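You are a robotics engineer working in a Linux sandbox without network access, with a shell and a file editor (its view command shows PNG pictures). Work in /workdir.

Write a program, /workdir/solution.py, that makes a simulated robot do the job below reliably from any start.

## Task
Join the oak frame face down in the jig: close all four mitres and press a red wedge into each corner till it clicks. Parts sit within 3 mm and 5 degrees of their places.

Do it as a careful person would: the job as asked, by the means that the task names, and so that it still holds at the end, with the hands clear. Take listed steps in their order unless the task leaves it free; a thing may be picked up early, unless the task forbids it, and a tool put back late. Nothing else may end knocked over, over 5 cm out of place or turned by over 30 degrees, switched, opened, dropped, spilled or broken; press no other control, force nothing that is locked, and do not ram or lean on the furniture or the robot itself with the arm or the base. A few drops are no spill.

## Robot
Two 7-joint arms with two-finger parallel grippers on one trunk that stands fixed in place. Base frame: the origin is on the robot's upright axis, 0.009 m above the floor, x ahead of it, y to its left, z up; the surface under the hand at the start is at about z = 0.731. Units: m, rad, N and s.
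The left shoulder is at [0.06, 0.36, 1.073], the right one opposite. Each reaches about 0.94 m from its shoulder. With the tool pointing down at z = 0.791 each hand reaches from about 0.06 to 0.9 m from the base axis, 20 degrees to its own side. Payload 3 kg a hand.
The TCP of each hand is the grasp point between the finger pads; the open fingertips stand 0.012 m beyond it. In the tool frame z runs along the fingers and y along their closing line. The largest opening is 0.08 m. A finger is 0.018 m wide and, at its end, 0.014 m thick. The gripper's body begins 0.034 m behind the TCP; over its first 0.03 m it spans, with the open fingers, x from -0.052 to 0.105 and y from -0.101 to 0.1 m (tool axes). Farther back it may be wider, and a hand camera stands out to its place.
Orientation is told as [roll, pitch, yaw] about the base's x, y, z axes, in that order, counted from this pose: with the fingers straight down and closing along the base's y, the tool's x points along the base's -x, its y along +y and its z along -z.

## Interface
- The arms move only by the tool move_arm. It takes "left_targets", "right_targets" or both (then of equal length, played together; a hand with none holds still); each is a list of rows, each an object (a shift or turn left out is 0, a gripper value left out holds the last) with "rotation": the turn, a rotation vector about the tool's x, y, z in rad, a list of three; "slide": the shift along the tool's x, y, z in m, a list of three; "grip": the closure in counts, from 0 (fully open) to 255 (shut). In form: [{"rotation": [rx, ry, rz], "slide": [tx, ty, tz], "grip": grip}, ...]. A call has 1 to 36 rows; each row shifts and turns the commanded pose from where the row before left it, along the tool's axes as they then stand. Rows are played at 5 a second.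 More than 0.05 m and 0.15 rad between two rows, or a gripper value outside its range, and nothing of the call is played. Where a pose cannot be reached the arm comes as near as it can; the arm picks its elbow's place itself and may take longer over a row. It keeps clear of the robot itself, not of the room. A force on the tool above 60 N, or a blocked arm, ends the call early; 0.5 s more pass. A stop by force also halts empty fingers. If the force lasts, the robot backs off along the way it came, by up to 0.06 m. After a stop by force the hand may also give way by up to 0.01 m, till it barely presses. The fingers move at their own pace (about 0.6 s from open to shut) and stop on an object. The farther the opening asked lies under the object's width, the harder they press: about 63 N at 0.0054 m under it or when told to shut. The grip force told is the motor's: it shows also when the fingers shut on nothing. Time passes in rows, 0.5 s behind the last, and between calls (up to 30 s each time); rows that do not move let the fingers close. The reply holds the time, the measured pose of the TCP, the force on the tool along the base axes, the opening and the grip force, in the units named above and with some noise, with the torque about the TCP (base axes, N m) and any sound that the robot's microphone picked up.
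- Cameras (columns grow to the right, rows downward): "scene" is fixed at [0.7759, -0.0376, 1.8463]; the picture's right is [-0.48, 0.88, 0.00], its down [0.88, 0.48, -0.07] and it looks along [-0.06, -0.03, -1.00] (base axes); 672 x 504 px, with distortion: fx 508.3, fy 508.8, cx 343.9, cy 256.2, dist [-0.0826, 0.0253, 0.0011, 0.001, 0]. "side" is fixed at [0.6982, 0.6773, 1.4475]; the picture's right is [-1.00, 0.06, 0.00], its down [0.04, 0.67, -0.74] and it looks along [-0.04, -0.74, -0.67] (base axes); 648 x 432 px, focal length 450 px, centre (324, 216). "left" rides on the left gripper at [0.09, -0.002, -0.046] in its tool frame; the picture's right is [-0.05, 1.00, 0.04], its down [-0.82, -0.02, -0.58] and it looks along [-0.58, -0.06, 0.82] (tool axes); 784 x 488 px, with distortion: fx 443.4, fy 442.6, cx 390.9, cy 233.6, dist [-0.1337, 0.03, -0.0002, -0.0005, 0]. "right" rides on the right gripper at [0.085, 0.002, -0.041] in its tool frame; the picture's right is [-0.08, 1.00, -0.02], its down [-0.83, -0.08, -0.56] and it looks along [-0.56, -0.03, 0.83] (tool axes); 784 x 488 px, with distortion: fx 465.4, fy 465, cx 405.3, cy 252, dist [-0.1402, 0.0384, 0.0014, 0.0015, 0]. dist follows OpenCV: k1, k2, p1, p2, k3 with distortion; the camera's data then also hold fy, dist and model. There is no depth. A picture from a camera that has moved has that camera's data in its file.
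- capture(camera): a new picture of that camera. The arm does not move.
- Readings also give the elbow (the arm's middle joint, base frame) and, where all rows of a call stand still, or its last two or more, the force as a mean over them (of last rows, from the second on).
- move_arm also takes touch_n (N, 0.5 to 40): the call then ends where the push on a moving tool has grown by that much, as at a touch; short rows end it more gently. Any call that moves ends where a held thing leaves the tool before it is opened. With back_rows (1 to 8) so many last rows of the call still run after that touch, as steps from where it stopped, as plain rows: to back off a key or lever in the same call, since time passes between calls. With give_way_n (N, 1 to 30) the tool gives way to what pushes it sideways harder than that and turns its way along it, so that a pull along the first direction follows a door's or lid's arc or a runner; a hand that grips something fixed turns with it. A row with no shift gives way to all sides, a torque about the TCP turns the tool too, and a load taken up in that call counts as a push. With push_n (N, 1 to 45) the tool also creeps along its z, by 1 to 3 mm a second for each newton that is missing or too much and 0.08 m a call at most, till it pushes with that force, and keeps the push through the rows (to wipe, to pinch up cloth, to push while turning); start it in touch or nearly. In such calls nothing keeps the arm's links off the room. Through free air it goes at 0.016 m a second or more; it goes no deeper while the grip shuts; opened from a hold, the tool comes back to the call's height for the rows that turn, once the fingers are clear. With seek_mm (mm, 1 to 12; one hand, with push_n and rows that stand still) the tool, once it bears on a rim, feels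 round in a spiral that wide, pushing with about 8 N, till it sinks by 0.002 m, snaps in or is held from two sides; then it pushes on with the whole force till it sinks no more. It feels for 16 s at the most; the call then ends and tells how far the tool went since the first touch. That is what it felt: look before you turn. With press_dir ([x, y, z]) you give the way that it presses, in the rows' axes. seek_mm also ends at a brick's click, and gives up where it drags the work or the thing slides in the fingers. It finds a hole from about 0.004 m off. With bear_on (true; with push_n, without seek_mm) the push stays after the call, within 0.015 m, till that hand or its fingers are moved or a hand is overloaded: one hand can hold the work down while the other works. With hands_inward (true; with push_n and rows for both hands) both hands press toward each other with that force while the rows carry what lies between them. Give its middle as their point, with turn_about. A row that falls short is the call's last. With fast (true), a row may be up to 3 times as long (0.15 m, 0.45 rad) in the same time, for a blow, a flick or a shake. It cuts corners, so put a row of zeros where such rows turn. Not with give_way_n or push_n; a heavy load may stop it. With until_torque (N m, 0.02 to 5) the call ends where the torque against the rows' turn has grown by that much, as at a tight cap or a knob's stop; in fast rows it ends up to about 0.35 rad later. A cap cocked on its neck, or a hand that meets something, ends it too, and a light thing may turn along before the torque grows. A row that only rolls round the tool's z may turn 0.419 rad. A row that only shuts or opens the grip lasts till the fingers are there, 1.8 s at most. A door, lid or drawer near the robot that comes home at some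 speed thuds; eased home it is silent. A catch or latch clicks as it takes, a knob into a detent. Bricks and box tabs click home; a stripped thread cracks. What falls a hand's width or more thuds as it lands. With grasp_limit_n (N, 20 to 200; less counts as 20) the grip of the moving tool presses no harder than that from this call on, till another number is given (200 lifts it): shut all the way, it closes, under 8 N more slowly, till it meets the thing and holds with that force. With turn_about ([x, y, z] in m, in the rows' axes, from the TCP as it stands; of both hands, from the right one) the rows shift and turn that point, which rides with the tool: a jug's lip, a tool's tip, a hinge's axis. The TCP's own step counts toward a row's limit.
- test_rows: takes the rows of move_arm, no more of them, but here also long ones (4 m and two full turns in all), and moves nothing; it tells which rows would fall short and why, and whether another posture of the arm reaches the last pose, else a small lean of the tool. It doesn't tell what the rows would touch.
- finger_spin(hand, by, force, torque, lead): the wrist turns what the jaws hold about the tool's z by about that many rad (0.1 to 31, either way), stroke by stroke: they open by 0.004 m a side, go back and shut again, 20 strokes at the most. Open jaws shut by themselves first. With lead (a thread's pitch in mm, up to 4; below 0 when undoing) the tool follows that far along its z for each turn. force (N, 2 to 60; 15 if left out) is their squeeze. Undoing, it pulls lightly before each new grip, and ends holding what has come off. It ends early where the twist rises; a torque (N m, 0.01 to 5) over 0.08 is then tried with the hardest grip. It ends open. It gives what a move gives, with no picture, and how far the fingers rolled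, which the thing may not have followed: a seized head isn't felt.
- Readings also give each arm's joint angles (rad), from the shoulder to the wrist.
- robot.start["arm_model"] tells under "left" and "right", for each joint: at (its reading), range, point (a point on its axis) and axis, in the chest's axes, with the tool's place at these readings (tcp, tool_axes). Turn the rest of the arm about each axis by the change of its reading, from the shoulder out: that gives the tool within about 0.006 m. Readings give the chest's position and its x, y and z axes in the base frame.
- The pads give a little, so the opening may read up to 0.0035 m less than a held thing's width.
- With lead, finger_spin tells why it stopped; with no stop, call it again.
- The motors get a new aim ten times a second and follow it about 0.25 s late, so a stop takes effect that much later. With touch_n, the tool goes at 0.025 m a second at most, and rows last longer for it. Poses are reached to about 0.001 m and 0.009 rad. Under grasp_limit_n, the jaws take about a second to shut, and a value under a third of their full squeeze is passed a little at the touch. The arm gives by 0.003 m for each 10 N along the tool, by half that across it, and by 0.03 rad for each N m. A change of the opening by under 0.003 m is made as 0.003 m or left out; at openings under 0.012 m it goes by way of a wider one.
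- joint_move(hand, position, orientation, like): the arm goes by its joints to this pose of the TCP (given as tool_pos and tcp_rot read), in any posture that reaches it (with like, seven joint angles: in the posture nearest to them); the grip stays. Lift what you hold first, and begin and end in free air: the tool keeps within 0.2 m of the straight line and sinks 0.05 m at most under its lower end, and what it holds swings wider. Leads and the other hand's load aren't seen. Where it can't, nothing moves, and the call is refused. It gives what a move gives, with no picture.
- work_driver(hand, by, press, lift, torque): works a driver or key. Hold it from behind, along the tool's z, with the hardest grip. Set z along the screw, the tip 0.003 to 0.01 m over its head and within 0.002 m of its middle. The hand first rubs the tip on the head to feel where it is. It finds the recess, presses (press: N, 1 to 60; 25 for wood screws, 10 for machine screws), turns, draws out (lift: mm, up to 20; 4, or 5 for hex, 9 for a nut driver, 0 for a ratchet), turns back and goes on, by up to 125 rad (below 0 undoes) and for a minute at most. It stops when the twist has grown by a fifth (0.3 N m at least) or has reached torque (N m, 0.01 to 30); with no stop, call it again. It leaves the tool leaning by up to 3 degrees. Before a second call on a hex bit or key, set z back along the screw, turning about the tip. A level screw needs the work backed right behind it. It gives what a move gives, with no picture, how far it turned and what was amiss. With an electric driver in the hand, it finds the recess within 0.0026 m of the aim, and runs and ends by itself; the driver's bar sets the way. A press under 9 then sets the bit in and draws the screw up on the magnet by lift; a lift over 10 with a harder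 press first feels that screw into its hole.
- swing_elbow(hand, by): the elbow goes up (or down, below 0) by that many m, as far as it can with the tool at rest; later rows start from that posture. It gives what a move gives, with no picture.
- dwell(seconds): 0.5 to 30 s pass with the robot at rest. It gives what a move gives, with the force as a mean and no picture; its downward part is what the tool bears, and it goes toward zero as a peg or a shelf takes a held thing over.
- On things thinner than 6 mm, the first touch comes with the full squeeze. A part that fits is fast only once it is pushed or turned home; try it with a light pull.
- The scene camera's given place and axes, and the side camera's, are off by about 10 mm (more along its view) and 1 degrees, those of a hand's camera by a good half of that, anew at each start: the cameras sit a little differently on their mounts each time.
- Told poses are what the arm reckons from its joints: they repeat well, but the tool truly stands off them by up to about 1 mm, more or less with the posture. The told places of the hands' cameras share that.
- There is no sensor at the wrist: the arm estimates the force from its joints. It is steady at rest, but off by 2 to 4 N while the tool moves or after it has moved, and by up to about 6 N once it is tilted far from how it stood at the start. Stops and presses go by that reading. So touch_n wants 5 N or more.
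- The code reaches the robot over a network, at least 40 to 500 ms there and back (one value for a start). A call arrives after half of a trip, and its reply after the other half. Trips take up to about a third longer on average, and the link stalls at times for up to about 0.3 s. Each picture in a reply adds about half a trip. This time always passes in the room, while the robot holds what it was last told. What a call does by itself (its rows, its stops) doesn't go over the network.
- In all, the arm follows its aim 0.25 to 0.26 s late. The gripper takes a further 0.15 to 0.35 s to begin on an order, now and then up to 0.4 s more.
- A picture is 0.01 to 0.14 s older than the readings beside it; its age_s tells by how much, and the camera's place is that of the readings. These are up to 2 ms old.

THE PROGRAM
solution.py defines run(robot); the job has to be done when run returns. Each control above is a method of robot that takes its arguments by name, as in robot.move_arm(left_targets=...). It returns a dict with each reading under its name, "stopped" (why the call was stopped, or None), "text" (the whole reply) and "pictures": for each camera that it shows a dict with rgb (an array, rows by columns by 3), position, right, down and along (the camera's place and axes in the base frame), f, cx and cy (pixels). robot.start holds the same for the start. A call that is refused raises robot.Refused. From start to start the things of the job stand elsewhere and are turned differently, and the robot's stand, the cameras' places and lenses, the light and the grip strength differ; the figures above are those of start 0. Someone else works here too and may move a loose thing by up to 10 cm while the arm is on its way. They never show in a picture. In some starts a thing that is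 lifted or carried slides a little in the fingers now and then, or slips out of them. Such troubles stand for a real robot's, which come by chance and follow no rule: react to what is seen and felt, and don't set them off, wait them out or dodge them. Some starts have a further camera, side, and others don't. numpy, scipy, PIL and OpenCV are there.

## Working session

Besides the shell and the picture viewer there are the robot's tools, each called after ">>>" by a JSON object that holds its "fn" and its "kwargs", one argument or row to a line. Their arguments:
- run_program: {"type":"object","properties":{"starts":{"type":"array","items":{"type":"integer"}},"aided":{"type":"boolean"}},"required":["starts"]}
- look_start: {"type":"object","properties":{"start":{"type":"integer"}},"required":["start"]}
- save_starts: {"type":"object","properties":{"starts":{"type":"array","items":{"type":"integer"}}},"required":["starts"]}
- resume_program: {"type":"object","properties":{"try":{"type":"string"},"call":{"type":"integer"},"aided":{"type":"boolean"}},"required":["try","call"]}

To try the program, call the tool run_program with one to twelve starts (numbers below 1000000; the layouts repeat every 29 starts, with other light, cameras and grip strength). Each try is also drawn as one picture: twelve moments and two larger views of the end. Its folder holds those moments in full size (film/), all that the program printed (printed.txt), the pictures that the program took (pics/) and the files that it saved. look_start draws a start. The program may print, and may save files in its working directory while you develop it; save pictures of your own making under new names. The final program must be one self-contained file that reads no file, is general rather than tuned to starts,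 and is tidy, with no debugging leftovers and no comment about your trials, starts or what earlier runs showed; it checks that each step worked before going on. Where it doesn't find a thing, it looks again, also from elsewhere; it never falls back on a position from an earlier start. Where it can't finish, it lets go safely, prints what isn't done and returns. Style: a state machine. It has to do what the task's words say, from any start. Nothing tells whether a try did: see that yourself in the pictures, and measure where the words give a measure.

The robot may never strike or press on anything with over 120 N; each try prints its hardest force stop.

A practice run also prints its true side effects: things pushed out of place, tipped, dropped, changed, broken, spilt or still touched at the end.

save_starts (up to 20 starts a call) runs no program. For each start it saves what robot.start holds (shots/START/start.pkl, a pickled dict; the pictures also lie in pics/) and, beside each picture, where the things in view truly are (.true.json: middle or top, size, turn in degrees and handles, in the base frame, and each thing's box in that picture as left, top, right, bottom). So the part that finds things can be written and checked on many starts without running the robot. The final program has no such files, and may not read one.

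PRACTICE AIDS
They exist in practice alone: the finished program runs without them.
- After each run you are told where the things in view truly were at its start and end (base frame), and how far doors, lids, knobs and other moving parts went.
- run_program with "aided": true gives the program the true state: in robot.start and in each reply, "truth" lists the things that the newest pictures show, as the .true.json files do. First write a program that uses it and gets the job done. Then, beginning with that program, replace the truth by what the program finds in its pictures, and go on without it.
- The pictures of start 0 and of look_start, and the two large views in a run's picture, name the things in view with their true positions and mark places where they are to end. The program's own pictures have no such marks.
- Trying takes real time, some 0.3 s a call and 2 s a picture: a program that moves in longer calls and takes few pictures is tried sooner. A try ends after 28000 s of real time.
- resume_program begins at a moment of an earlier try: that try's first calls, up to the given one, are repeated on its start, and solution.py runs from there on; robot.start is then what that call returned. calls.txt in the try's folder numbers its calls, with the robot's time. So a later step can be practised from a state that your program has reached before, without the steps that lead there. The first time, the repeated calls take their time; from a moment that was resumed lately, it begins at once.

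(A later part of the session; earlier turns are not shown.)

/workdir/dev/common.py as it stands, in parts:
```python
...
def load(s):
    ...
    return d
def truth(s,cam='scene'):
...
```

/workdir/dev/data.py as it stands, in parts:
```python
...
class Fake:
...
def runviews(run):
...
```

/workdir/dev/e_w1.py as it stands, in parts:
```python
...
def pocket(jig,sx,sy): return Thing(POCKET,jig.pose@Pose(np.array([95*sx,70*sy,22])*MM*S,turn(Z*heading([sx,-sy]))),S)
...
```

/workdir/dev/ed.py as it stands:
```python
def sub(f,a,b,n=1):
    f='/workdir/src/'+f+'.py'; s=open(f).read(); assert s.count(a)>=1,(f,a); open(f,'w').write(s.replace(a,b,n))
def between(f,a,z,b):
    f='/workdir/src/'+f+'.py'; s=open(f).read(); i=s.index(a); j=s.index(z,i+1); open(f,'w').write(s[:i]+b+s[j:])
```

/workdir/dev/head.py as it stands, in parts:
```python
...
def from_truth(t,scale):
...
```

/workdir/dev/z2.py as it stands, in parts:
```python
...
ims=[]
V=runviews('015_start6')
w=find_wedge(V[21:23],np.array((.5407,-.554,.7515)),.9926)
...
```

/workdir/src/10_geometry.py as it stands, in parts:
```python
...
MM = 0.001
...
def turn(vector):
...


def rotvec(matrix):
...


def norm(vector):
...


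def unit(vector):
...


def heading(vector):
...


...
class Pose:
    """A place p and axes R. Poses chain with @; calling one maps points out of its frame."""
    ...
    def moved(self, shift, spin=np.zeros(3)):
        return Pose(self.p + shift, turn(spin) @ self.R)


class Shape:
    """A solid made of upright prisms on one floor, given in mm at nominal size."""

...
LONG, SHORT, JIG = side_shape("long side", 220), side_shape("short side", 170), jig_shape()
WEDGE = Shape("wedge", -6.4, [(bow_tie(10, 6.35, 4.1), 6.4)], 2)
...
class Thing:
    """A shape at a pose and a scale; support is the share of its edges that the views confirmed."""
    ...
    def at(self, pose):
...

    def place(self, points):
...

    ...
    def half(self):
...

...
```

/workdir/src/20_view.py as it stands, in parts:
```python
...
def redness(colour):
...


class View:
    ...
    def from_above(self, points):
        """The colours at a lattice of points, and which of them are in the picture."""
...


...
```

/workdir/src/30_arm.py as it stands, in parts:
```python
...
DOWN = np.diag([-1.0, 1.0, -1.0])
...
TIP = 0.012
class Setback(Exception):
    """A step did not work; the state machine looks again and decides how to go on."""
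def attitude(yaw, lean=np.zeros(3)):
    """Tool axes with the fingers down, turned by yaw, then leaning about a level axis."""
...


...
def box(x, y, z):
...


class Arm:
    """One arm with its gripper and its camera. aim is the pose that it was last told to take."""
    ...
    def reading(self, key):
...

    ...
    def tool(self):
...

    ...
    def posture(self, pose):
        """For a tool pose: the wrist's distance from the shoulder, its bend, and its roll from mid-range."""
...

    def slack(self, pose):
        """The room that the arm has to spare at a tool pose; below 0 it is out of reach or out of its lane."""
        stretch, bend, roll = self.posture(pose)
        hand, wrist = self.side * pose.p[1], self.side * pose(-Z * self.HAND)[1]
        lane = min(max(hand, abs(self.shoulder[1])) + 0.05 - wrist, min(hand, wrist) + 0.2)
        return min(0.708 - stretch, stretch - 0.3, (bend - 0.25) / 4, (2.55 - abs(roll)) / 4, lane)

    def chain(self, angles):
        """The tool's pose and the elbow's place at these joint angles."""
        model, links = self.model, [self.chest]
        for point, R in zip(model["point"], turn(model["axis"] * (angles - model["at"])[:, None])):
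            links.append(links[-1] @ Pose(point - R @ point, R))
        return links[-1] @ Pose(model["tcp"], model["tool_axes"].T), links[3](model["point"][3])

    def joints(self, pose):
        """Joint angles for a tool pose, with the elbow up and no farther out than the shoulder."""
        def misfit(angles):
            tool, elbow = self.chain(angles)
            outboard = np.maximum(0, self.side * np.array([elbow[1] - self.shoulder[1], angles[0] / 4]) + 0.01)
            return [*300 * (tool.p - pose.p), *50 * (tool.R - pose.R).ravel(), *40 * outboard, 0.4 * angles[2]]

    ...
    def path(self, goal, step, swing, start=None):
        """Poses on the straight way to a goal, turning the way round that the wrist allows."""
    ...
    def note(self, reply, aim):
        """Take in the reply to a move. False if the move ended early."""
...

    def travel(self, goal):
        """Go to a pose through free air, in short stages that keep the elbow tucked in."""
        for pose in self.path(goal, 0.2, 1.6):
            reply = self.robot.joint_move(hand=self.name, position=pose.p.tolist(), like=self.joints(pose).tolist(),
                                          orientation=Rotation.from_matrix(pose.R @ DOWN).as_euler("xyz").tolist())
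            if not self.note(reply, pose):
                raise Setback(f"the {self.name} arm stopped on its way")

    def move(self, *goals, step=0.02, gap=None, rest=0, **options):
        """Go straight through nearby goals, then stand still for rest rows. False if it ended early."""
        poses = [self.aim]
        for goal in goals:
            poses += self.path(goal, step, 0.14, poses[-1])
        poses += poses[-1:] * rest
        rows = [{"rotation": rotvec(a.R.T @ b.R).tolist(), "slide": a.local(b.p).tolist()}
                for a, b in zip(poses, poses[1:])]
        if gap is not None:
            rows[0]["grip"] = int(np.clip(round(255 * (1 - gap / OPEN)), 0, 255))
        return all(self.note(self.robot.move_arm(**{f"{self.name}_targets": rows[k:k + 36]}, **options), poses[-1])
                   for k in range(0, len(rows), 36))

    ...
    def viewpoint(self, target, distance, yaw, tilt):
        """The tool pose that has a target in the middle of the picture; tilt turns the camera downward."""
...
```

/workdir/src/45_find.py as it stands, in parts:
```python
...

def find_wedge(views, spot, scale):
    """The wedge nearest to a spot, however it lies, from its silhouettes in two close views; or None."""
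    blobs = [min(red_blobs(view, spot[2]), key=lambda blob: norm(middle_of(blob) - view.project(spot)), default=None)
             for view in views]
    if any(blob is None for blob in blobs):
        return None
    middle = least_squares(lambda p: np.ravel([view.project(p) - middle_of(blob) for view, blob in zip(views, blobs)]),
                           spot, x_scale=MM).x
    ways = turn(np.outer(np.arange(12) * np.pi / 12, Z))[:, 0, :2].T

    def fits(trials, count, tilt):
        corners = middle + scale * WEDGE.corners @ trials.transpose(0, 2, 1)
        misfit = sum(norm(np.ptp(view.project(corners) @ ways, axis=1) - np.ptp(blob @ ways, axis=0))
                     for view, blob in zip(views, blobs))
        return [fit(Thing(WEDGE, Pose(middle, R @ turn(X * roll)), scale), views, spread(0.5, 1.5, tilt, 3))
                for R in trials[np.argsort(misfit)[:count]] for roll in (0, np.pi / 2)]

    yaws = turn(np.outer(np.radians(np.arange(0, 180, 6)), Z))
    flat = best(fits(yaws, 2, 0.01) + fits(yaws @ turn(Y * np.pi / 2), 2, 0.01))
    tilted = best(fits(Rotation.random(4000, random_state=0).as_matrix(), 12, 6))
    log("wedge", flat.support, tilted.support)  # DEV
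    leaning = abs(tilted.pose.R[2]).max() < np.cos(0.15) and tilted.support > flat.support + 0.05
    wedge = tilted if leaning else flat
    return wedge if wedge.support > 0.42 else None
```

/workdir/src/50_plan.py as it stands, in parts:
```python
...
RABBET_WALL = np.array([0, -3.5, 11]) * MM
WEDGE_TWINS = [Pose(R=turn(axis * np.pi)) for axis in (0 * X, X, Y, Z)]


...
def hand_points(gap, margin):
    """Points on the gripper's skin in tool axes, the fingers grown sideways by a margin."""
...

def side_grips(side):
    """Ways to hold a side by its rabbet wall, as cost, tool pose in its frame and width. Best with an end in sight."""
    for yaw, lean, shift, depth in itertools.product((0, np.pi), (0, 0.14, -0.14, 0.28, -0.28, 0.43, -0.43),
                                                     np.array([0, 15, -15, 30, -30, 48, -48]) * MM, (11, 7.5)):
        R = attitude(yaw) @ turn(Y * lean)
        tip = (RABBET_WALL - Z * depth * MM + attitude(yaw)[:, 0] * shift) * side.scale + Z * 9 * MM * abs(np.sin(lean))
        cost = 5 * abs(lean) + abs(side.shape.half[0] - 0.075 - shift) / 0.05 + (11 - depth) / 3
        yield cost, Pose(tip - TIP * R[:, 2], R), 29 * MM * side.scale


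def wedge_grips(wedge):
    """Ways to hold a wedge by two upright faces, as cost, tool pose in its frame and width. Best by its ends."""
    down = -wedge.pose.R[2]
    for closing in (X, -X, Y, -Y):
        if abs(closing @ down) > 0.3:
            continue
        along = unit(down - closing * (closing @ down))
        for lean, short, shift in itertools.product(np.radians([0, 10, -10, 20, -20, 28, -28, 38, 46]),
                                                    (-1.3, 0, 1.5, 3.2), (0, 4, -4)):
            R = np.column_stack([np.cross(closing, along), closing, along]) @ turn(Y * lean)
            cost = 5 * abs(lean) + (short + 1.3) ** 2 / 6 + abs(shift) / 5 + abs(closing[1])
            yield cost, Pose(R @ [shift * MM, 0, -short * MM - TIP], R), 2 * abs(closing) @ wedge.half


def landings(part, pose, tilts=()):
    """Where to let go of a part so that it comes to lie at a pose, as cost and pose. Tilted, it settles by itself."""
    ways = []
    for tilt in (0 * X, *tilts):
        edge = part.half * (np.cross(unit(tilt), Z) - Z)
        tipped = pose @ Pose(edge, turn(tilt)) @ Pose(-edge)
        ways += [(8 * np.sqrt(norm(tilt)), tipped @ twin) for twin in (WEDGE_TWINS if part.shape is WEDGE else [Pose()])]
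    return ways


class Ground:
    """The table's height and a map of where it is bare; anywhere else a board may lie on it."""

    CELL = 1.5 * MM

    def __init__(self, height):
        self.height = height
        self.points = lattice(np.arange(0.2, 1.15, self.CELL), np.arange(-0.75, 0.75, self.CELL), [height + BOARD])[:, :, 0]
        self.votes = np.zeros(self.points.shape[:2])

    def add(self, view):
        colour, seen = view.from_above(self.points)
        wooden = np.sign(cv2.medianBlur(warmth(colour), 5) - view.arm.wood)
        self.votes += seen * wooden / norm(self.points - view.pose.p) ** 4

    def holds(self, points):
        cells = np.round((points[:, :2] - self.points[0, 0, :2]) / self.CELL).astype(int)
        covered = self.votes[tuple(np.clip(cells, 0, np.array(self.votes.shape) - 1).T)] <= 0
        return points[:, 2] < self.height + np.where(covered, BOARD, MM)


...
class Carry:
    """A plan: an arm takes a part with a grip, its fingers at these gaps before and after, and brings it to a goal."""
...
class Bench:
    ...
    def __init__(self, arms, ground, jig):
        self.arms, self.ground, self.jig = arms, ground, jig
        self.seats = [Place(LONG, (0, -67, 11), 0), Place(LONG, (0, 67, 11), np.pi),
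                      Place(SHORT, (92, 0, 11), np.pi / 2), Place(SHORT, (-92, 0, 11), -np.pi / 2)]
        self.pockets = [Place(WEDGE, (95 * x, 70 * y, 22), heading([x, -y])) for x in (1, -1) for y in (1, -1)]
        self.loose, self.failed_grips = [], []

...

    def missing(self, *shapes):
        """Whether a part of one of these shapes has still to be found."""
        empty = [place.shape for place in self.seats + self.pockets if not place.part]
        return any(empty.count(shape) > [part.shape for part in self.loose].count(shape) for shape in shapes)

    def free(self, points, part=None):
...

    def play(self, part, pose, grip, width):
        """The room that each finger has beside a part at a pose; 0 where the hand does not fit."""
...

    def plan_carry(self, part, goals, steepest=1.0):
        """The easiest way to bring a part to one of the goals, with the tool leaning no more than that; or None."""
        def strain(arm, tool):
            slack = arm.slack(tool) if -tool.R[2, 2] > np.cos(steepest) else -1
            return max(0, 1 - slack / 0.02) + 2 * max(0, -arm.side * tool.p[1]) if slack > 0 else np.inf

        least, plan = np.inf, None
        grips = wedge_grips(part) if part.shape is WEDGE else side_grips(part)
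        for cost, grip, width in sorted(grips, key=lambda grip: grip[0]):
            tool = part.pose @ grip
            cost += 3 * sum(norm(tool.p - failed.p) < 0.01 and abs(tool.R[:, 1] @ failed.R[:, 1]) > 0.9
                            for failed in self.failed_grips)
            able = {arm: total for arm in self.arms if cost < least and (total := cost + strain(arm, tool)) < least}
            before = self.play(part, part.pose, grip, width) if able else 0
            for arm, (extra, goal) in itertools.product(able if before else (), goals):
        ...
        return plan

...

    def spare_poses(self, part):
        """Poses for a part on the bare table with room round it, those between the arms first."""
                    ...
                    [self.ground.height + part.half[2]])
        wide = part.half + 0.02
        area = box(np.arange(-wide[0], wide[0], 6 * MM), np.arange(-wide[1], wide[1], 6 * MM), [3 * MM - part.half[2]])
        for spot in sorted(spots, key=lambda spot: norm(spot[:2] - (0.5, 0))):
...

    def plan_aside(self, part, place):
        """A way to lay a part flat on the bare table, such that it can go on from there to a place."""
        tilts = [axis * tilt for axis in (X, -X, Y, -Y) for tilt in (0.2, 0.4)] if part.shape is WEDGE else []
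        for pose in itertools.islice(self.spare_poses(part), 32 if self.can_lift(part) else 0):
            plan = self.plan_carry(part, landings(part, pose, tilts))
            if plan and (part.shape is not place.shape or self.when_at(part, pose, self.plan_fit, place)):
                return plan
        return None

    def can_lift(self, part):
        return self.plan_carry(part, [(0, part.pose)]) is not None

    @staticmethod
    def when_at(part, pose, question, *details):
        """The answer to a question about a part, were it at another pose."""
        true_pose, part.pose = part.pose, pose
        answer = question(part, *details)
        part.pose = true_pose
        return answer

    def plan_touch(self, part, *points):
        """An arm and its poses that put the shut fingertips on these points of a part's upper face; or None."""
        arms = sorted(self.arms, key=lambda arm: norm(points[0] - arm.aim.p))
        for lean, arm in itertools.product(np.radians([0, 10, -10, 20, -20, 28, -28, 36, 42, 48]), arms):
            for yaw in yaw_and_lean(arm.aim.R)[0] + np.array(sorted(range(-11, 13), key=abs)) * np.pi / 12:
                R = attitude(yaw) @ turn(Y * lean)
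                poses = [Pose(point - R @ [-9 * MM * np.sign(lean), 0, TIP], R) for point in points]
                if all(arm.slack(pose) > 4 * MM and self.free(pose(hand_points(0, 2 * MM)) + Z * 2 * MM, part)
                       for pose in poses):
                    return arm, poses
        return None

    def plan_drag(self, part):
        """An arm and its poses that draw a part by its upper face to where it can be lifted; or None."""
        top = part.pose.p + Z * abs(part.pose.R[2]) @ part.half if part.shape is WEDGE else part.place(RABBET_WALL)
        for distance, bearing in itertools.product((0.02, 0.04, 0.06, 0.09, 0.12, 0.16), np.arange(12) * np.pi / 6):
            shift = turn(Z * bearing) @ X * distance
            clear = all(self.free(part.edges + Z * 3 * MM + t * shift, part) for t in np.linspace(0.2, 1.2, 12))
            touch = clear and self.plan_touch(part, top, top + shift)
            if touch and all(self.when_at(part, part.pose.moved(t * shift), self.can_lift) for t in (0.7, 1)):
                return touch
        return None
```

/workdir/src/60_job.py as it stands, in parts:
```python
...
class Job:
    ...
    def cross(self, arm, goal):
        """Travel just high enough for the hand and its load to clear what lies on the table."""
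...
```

```bash
cd /workdir/dev && python - <<'E'
from ed import *
between('30_arm','    def travel(self, goal):','    def move(self','''    def stage(self, goal):
        """The next pose on the way to a goal and its joint angles, so near that the elbow does not swing out."""
        now = self.reading("joint angles")
        for step in (0.2, 0.1, 0.05, 0.025):
            pose = self.path(goal, step, 1.6)[0]
            angles = self.joints(pose)
            out = [self.side * self.chain(now + t * (angles - now))[1][1] for t in np.linspace(0, 1, 5)]
            if max(out) < max(out[0], out[-1], abs(self.shoulder[1])) + 8 * MM:
                break
        return pose, angles

    def travel(self, goal):
        """Go to a pose through free air, by the joints."""
        while self.aim.differs(goal):
            pose, angles = self.stage(goal)
            reply = self.robot.joint_move(hand=self.name, position=pose.p.tolist(), like=angles.tolist(),
                                          orientation=Rotation.from_matrix(pose.R @ DOWN).as_euler("xyz").tolist())
            if not self.note(reply, pose):
                raise Setback(f"the {self.name} arm stopped on its way")

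''')
sub('10_geometry','''        return Pose(self.p + shift, turn(spin) @ self.R)
''','''        return Pose(self.p + shift, turn(spin) @ self.R)

    def differs(self, other, distance=0.1 * MM, angle=0.001):
        return norm(self.p - other.p) > distance or norm(rotvec(self.R.T @ other.R)) > angle
''')
E
cat > z3.py <<'E'
from data import *
import sys
F=Fake(load(3)); a=Arm(F,'right'); J=[]
def jm(hand,position,like,orientation):
    J.append(np.array(like)); return {'stopped':None,'right_joint angles':like}
F.joint_move=jm
def worst(p,q):
    J[:]=[a.joints(p)]; a.aim=p; a.reply={'right_joint angles':J[0]}; a.travel(q)
    E=np.array([a.chain(u+t*(v-u))[1] for u,v in zip(J,J[1:]) for t in np.linspace(0,1,7)])
    return np.where(E[:,0]<.31,E[:,1],0).min()*1000,len(J)-1
rng=np.random.default_rng(0)
def rnd():
    while True:
        p=a.viewpoint(np.array([rng.uniform(.45,.95),rng.uniform(-.65,-.2),.75]),rng.choice([.17,.27,.4]),rng.uniform(0,7),rng.choice([.5,.8]))
        if a.slack(p)>.01: return p
P=[(rnd(),a.rest if k%2 else rnd()) for k in range(150)]
print(np.percentile([worst(p,q) for p,q in P],[0,5,25,50,90,100],axis=0).T)
E
python z3.py
```

```text
[[-395.77 -376.87 -362.5  -360.41 -327.82    0.  ]
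 [   1.      1.      2.      3.      4.      5.  ]]
```

```bash
cd /workdir/dev && cat >> z3.py <<'E'
for p,q in P:
    w=worst(p,q)
    if w[0]<-376: print(round(w[0]),p.p,p(-Z*.207),q.p,q(-Z*.207),np.array([a.chain(j)[1][:2] for j in J]).ravel()*1000)
E
python z3.py; python - <<'E'
from ed import *
sub('30_arm','''            outboard = np.maximum(0, self.side * np.array([elbow[1] - self.shoulder[1], angles[0] / 4]) + 0.01)
            return [*300 * (tool.p - pose.p), *50 * (tool.R - pose.R).ravel(), *40 * outboard, 0.4 * angles[2]]''','''            outboard = max(0.0, self.side * (elbow[1] - self.shoulder[1]))
            return [*300 * (tool.p - pose.p), *50 * (tool.R - pose.R).ravel(), 40 * outboard, 0.4 * angles[2]]''')
E
python z3.py
```

```text
[[-395.77 -376.87 -362.5  -360.41 -327.82    0.  ]
 [   1.      1.      2.      3.      4.      5.  ]]
-391 [ 0.8  -0.46  0.83] [ 0.76 -0.31  0.97] [ 0.48 -0.55  1.07] [ 0.39 -0.51  1.25] [ 358.27 -350.04  267.71 -350.28  139.63 -385.37  -19.04 -388.95]
-389 [ 0.5  -0.56  1.07] [ 0.43 -0.49  1.25] [ 0.55 -0.3   1.07] [ 0.64 -0.33  1.25] [  11.95 -389.     48.14 -375.42  109.09 -364.78  180.65 -350.35]
-384 [ 0.49 -0.57  1.07] [ 0.54 -0.49  1.25] [ 0.5  -0.51  1.07] [ 0.6  -0.5   1.25] [  95.6  -383.87  123.   -382.18  163.82 -351.28]
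-390 [ 0.68 -0.62  0.94] [ 0.59 -0.65  1.12] [ 0.36 -0.36  1.2 ] [ 0.36 -0.36  1.41] [ 289.8  -350.56  115.98 -389.16  -28.96 -374.14 -115.62 -360.41]
-377 [ 0.64 -0.55  0.94] [ 0.73 -0.5   1.12] [ 0.36 -0.36  1.2 ] [ 0.36 -0.36  1.41] [ 302.9  -350.39  164.3  -351.83  110.05 -373.67  -13.38 -367.08 -115.62 -360.41]
-396 [ 0.5  -0.65  1.07] [ 0.53 -0.56  1.25] [ 0.36 -0.36  1.2 ] [ 0.36 -0.36  1.41] [ 108.86 -395.77  -23.86 -375.35 -115.62 -360.41]
-377 [ 0.51 -0.54  1.07] [ 0.56 -0.45  1.25] [ 0.57 -0.23  1.07] [ 0.65 -0.29  1.25] [ 110.66 -376.93  142.6  -361.33  187.56 -343.83]
-382 [ 0.61 -0.62  1.07] [ 0.66 -0.54  1.25] [ 0.36 -0.36  1.2 ] [ 0.36 -0.36  1.41] [ 234.06 -350.78  132.07 -381.46   -0.99 -371.02 -115.62 -360.41]
-378 [ 0.7  -0.58  0.94] [ 0.79 -0.57  1.12] [ 0.36 -0.36  1.2 ] [ 0.36 -0.36  1.41] [ 372.77 -351.75  214.32 -350.84  121.55 -376.72   -6.65 -368.81 -115.62 -360.41]
[[-394.12 -372.16 -363.12 -360.73 -327.82    0.  ]
 [   1.      1.      2.      3.      4.      5.  ]]
-386 [ 0.8  -0.46  0.83] [ 0.76 -0.31  0.97] [ 0.48 -0.55  1.07] [ 0.39 -0.51  1.25] [ 358.43 -359.99  266.66 -360.22  139.5  -385.5     4.39 -334.1 ]
-383 [ 0.49 -0.57  1.07] [ 0.54 -0.49  1.25] [ 0.5  -0.51  1.07] [ 0.6  -0.5   1.25] [ 102.06 -360.62  128.17 -362.52  138.52 -380.68  160.58 -362.06]
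-394 [ 0.68 -0.62  0.94] [ 0.59 -0.65  1.12] [ 0.36 -0.36  1.2 ] [ 0.36 -0.36  1.41] [ 285.02 -360.55  193.62 -361.    168.98 -361.21  144.01 -360.84  -14.9  -340.9  -115.62 -359.98]
-377 [ 0.64 -0.55  0.94] [ 0.73 -0.5   1.12] [ 0.36 -0.36  1.2 ] [ 0.36 -0.36  1.41] [ 300.61 -360.34  162.25 -362.5   136.28 -366.12   -0.3  -353.55 -115.62 -359.98]
-386 [ 0.61 -0.62  1.07] [ 0.66 -0.54  1.25] [ 0.36 -0.36  1.2 ] [ 0.36 -0.36  1.41] [ 230.38 -360.78  184.03 -361.38  160.6  -361.97  136.91 -362.27    1.86 -350.29 -115.62 -359.98]
-380 [ 0.7  -0.58  0.94] [ 0.79 -0.57  1.12] [ 0.36 -0.36  1.2 ] [ 0.36 -0.36  1.41] [ 368.74 -361.26  211.58 -360.8   162.12 -362.38  134.24 -363.95    0.1  -352.09 -115.62 -359.98]
```

```bash
cd /workdir/dev && python - <<'E'
from ed import *
between('30_arm','    def slack(self','    def chain','''    def leeway(self, pose):
        """How much farther out the wrist may go; near the shoulder, little, so that the arm stays within the robot's width."""
        ahead, out, up = pose(-Z * self.HAND) - self.shoulder
        return 0.06 + 2 * max(0, ahead - 0.6 * up - 0.42) - self.side * out

    def slack(self, pose):
        """The room that the arm has to spare at a tool pose; below 0 it is out of reach or out of its lane."""
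        stretch, bend, roll = self.posture(pose)
        hand, wrist = self.side * pose.p[1], self.side * pose(-Z * self.HAND)[1]
        lane = min(max(hand, abs(self.shoulder[1])) + 0.05 - wrist, min(hand, wrist) + 0.2, self.leeway(pose))
        return min(0.708 - stretch, stretch - 0.3, (bend - 0.25) / 4, (2.55 - abs(roll)) / 4, lane)

''')
sub('30_arm','''            pose = self.path(goal, step, 1.6)[0]
''','''            pose, *later = self.path(goal, step, 1.6)
            pose = pose.moved(Y * self.side * min(0, self.leeway(pose))) if later else pose
''')
sub('30_arm','''            outboard = max(0.0, self.side * (elbow[1] - self.shoulder[1]))
            return [*300 * (tool.p - pose.p), *50 * (tool.R - pose.R).ravel(), 40 * outboard, 0.4 * angles[2]]''','''            outboard = np.maximum(0, self.side * np.array([elbow[1] - self.shoulder[1], angles[0] / 4]) + 0.01)
            return [*300 * (tool.p - pose.p), *50 * (tool.R - pose.R).ravel(), *40 * outboard, 0.4 * angles[2]]''')
E
python z3.py
```

```text
[[-378.82 -374.46 -364.61 -360.41 -329.63    0.  ]
 [   1.      2.      2.      3.      4.      5.  ]]
-376 [ 0.57 -0.64  0.83] [ 0.71 -0.68  0.97] [ 0.36 -0.36  1.2 ] [ 0.36 -0.36  1.41] [ 386.91 -355.13  234.03 -350.68  103.57 -370.81  -21.69 -365.66 -115.62 -360.41]
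-378 [ 0.78 -0.63  0.84] [ 0.82 -0.54  1.02] [ 0.36 -0.36  1.2 ] [ 0.36 -0.36  1.41] [ 385.77 -351.84  290.33 -350.38  154.25 -351.45  106.02 -372.13  -16.78 -366.13 -115.62 -360.41]
-379 [ 0.53 -0.56  0.83] [ 0.67 -0.59  0.97] [ 0.36 -0.36  1.2 ] [ 0.36 -0.36  1.41] [ 344.9  -350.38  190.25 -351.03   84.52 -371.46  -31.99 -365.5  -115.62 -360.41]
-376 [ 0.72 -0.57  0.84] [ 0.81 -0.54  1.02] [ 0.36 -0.36  1.2 ] [ 0.36 -0.36  1.41] [ 383.42 -351.54  240.81 -350.53   47.84 -371.21 -115.62 -360.41]
```

```bash
cd /workdir/dev && mkdir -p ../bak && cp -r ../src ../bak/src_015 && python - <<'E'
from ed import *
P='50_plan'
sub(P,'''WEDGE_TWINS = [Pose(R=turn(axis * np.pi)) for axis in (0 * X, X, Y, Z)]
''','''FLIP = Pose(R=turn(X * np.pi))
LEANS = np.radians([0, 10, -10, 20, -20, 28, -28, 36, 42, 48])
FINGERTIPS = box(np.linspace(-9, 9, 13), np.linspace(-14, 14, 15), np.linspace(-8, 12, 21)) * MM
''')
sub(P,'''        for lean, short, shift in itertools.product(np.radians([0, 10, -10, 20, -20, 28, -28, 38, 46]),
                                                    (-1.3, 0, 1.5, 3.2), (0, 4, -4)):''','''        shifts = (0, 4, -4, 12.5, -12.5) if closing[1] and abs(down[2]) > 0.95 else (0, 4, -4)
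        for lean, short, shift in itertools.product(np.radians([0, 10, -10, 20, -20, 28, -28, 38, 46]),
                                                    (-1.3, 0, 1.5, 3.2), shifts):
            if lean and abs(shift) > 4:
                continue''')
between(P,'def landings','class Ground','''def landings(part, pose, tilts=(), rolls=(0,)):
    """Where to let go of a part so that it comes to lie at a pose, as cost and pose. Tilted, it settles by itself.

    A wedge may lie either way round, and rolled over by any of these quarter turns."""
    twins = [Pose(R=turn(Z * yaw) @ turn(X * roll * np.pi / 2))
             for yaw in ((0, np.pi) if part.shape is WEDGE else (0,)) for roll in rolls]
    ways = []
    for tilt in (0 * X, *tilts):
        edge = part.half * (np.cross(unit(tilt), Z) - Z)
        ways += [(8 * np.sqrt(norm(tilt)), pose @ Pose(edge, turn(tilt)) @ Pose(-edge) @ twin) for twin in twins]
    return ways


''')
between(P,'        self.loose, self.failed_grips = [], []','    def missing','''        self.loose, self.laid_wedges, self.tried_grips = [], [], []

    def others(self, part=None):
        seated = [seat.part for seat in self.seats if seat.part]
        return [thing for thing in (self.jig, *self.loose, *seated) if thing is not part]

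    def next_to(self, place):
        """The two pockets at a seat's ends, or the two seats that meet at a pocket."""
        return [other for other in (self.seats if place in self.pockets else self.pockets)
                if np.dot(place.middle[:2], other.middle[:2]) > 0]

    def locked(self, seat):
        return any(pocket.home for pocket in self.next_to(seat))

    def distance(self, point):
        return min(norm(point - arm.shoulder) for arm in self.arms)

    def riders(self, thing):
        """The loose parts that lie on a thing."""
        return [part for part in self.loose if part.foot > thing.foot + 4 * MM and thing.holds(part.edges - Z * 5 * MM).any()]

    def oriented(self, wedge):
        """A wedge looks the same either way up: take it to lie as it was laid there, or else as near upright as may be."""
        top = next((pose.R[:, 2] for pose in reversed(self.laid_wedges) if norm(pose.p - wedge.pose.p) < 0.02), Z)
        return wedge if wedge.pose.R[:, 2] @ top > 0 else wedge.at(wedge.pose @ FLIP)

''')
between(P,'    def plan_carry','    def spare_poses','''    @staticmethod
    def strain(arm, tool, steepest=1.0):
        """How awkward a tool pose is for an arm; infinite out of reach, or if the tool leans more than that."""
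        slack = arm.slack(tool) if -tool.R[2, 2] > np.cos(steepest) else -1
        return max(0, 1 - slack / 0.02) + 2 * max(0, -arm.side * tool.p[1]) if slack > 0 else np.inf

    def holds_on(self, part):
        """The ways to take hold of a part where it lies, the best grips first, as cost, arm, grip, width and play."""
        grips = wedge_grips(part) if part.shape is WEDGE else side_grips(part)
        for cost, grip, width in sorted(grips, key=lambda grip: grip[0]):
            able = [arm for arm in self.arms if self.strain(arm, part.pose @ grip) < np.inf]
            if able and (play := self.play(part, part.pose, grip, width)):
                yield from ((cost, arm, grip, width, play) for arm in able)

    def can_lift(self, part):
        return any(self.holds_on(part))

    def plan_carry(self, part, holds, goals, steepest=1.0):
        """The easiest way to bring a part to one of the goals, with the tool leaning no more than that; or None."""
        least, plan = np.inf, None
        for cost, arm, grip, width, before in itertools.takewhile(lambda hold: hold[0] < least, holds):
            tool = part.pose @ grip
            tries = sum(norm(tool.p - old.p) < 0.01 and abs(tool.R[:, 1] @ old.R[:, 1]) > 0.9 for old in self.tried_grips)
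            cost += 3 * tries + self.strain(arm, tool, steepest) + 7 * MM / before - 1.4
            for extra, goal in goals if cost < least else ():
                total = cost + extra + self.strain(arm, goal @ grip, steepest)
                after = self.play(part, goal, grip, width) if total < least else 0
                if after and (total := total + 7 * MM / after - 1.4) < least:
                    least, plan = total, Carry(arm, part, grip, width, (width + 2 * before, width + 2 * after), goal)
        return plan

    def plan_fit(self, part, place):
        """A way to bring a part to its place. A wedge is only started in its pocket; a far side may be rolled in."""
        pose = place.pose(self.jig)
        if part.shape is WEDGE:
            started = pose.moved(Z * (part.half[2] - 3.5 * MM))
            return self.plan_carry(part, self.holds_on(part), landings(part, started), steepest=0.52)
        if self.free(part.at(pose.moved(Z * 3 * MM)).place(part.shape.points * [0.9, 0.8, 1]), part):
            tilts = [-X * tilt for tilt in (0.06, 0.12, 0.2, 0.28)]
            return self.plan_carry(part, self.holds_on(part), landings(part, pose, tilts))
        return None

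''')
sub(P,'wide = part.half + 0.02\n','wide = part.half + 0.025\n')
between(P,'    def plan_aside','    @staticmethod\n    def when_at','''    def plan_aside(self, part, place):
        """A way to lay a part on the bare table: a side such that it can go on to a place, a wedge nearer to upright."""
        holds, tilts, stages = list(self.holds_on(part)), [], [(0,)]
        if part.shape is WEDGE:
            tilts = [axis * tilt for axis in (X, -X, Y, -Y) for tilt in (0.2, 0.4)]
            stages = [(0,), (1, -1)] if part.pose.R[2, 2] > -0.3 else [(1, -1), (2,)]
        poses = itertools.islice(self.spare_poses(part), 32 if holds else 0)
        for rolls, pose in itertools.product(stages, poses):
            plan = self.plan_carry(part, holds, landings(part, pose, tilts, rolls))
            if plan and (place.shape is WEDGE or place.shape is not part.shape or self.when_at(part, pose, self.plan_fit, place)):
                return plan
        return None

''')
s=open('/workdir/src/50_plan.py').read()
s=s.replace("itertools.product(np.radians([0, 10, -10, 20, -20, 28, -28, 36, 42, 48]), arms)","itertools.product(LEANS, arms)")
s=s[:s.index('    def plan_drag')]+'''    def plan_push(self, part, shift, offset=np.zeros(3)):
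        """An arm and its two poses that push a part along by a shift, with the shut fingertips behind it; or None."""
        way = unit(shift)
        for height, lean, quarter in itertools.product((0, 0.4 * part.half[2]), LEANS, (0, 2, 1, 3)):
            R = attitude(heading(way) + quarter * np.pi / 2) @ turn(Y * lean)
            inside = fingertips_at(part.pose.p + offset + Z * height, R)
            back = 0.128
            for step in 0.064 / 2 ** np.arange(10):
                back += step if part.holds(inside(FINGERTIPS) - way * back).any() else -step
            poses = [inside.moved(way * gone) for gone in np.linspace(-5 * MM, norm(shift), 6) - back]
            for arm in self.arms:
                if all(arm.slack(pose) > 0 and self.free(pose(hand_points(0, 2 * MM)), part) for pose in poses):
                    return arm, poses[0], poses[-1]
        return None

    def plan_shove(self, part):
        """A push that brings a part that cannot be gripped to where it can; or None."""
        turns = np.radians([90, -90, 0, 180, 60, -60, 120, -120, 30, -30, 150, -150])
        for share, bearing, distance in itertools.product((0, 0.5, -0.5), turns, (0.02, 0.04, 0.06, 0.09, 0.12, 0.16)):
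            way, across, _ = turn(Z * (heading(part.pose.R[:, 0]) + bearing)).T
            clear = all(self.free(part.edges + Z * 3 * MM + way * t * distance, part) for t in np.linspace(0.2, 1.2, 12))
            if clear and self.when_at(part, part.pose.moved(way * 0.8 * distance), self.can_lift):
                if push := self.plan_push(part, way * distance, across * share * np.ptp(part.corners @ across) / 2):
                    return push
        return None


'''
s=s.replace('''def side_grips(side):''','''def fingertips_at(point, R):
    """The tool pose that has the lowest edge of the shut fingertips at a point."""
    edge = -9 * MM * np.sign(round(R[2, 0], 3))
    return Pose(point - R @ [edge, 0, TIP], R)


def side_grips(side):''')
s=s.replace('''                R = attitude(yaw) @ turn(Y * lean)
                poses = [Pose(point - R @ [-9 * MM * np.sign(lean), 0, TIP], R) for point in points]''','''                poses = [fingertips_at(point, attitude(yaw) @ turn(Y * lean)) for point in points]''')
open('/workdir/src/50_plan.py','w').write(s)

sub('45_find','''def find_wedge(views''','''def is_red(views, point):
    """Whether the views show a wedge's colour at a point."""
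    samples = [view.from_above(point[None, None]) for view in views]
    return any(seen.all() and redness(colour).min() > 0.55 for colour, seen in samples)


def wedges_in(side):
    """The wedges that stick in the open mitres of a side."""
    poses = [Pose([end * (side.half[0] - 15 * MM * side.scale), -3 * MM * side.scale, 3.7 * MM * side.scale],
                  turn(Z * end * np.pi / 4)) for end in (1, -1)]
    wedges = [Thing(WEDGE, side.pose @ pose, side.scale, side.support, side.views) for pose in poses]
    return [wedge for wedge in wedges if is_red(side.views, wedge.place(Z * WEDGE.half))]


def find_wedge(views''')
E
python - <<'E'
import sys; sys.path.insert(0,'/workdir/dev')
from data import *
R=attitude(.3)@turn(Y*.3); print(R[2,0])
# redness of oak vs wedge at pocket mouths
for r in ('015_start0','015_start2','015_start8','015_start24','015_start28','014_start17','014_start5','015_start6'):
    V=runviews(r); o=[];w=[]
    for v in V[20:]:
        if not v.arm: continue
        sc=[t for t in truth(int(r.split('start')[1])) if 'jig' in t['name']][0]['size'][0]/.26
        for t in v.truth:
            T=from_truth(t,sc)
            if T and T.shape in(LONG,SHORT) and v is not V[-1] and V.index(v)<50:
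                for e in(1,-1):
                    c,s=v.from_above(T.place(np.array([[[e*(T.shape.half[0]-.015),-.003,.01]]])))
                    if s.all(): o.append(redness(c).item())
            if T and T.shape is WEDGE and V.index(v)<50:
                c,s=v.from_above(T.pose.p[None,None])
                if s.all(): w.append(redness(c).item())
    print(r,np.percentile(o,[50,95,100]),np.percentile(w,[5,25,50]))
    del V
E
```

```text
0.2955202066613395
015_start0 [0.1  0.32 0.45] [0.55 0.83 1.  ]
015_start2 [0.15 0.35 0.61] [0.71 1.01 1.07]
015_start8 [0.01 0.27 0.44] [0.54 0.75 0.95]
015_start24 [0.17 0.36 0.53] [0.78 1.1  1.19]
015_start28 [0.16 0.35 0.42] [0.71 1.01 1.07]
014_start17 [0.06 0.28 0.37] [0.8  0.91 0.99]
014_start5 [0.15 0.41 0.67] [0.59 0.79 0.98]
015_start6 [0.18 0.46 0.66] [0.51 0.73 0.9 ]
```

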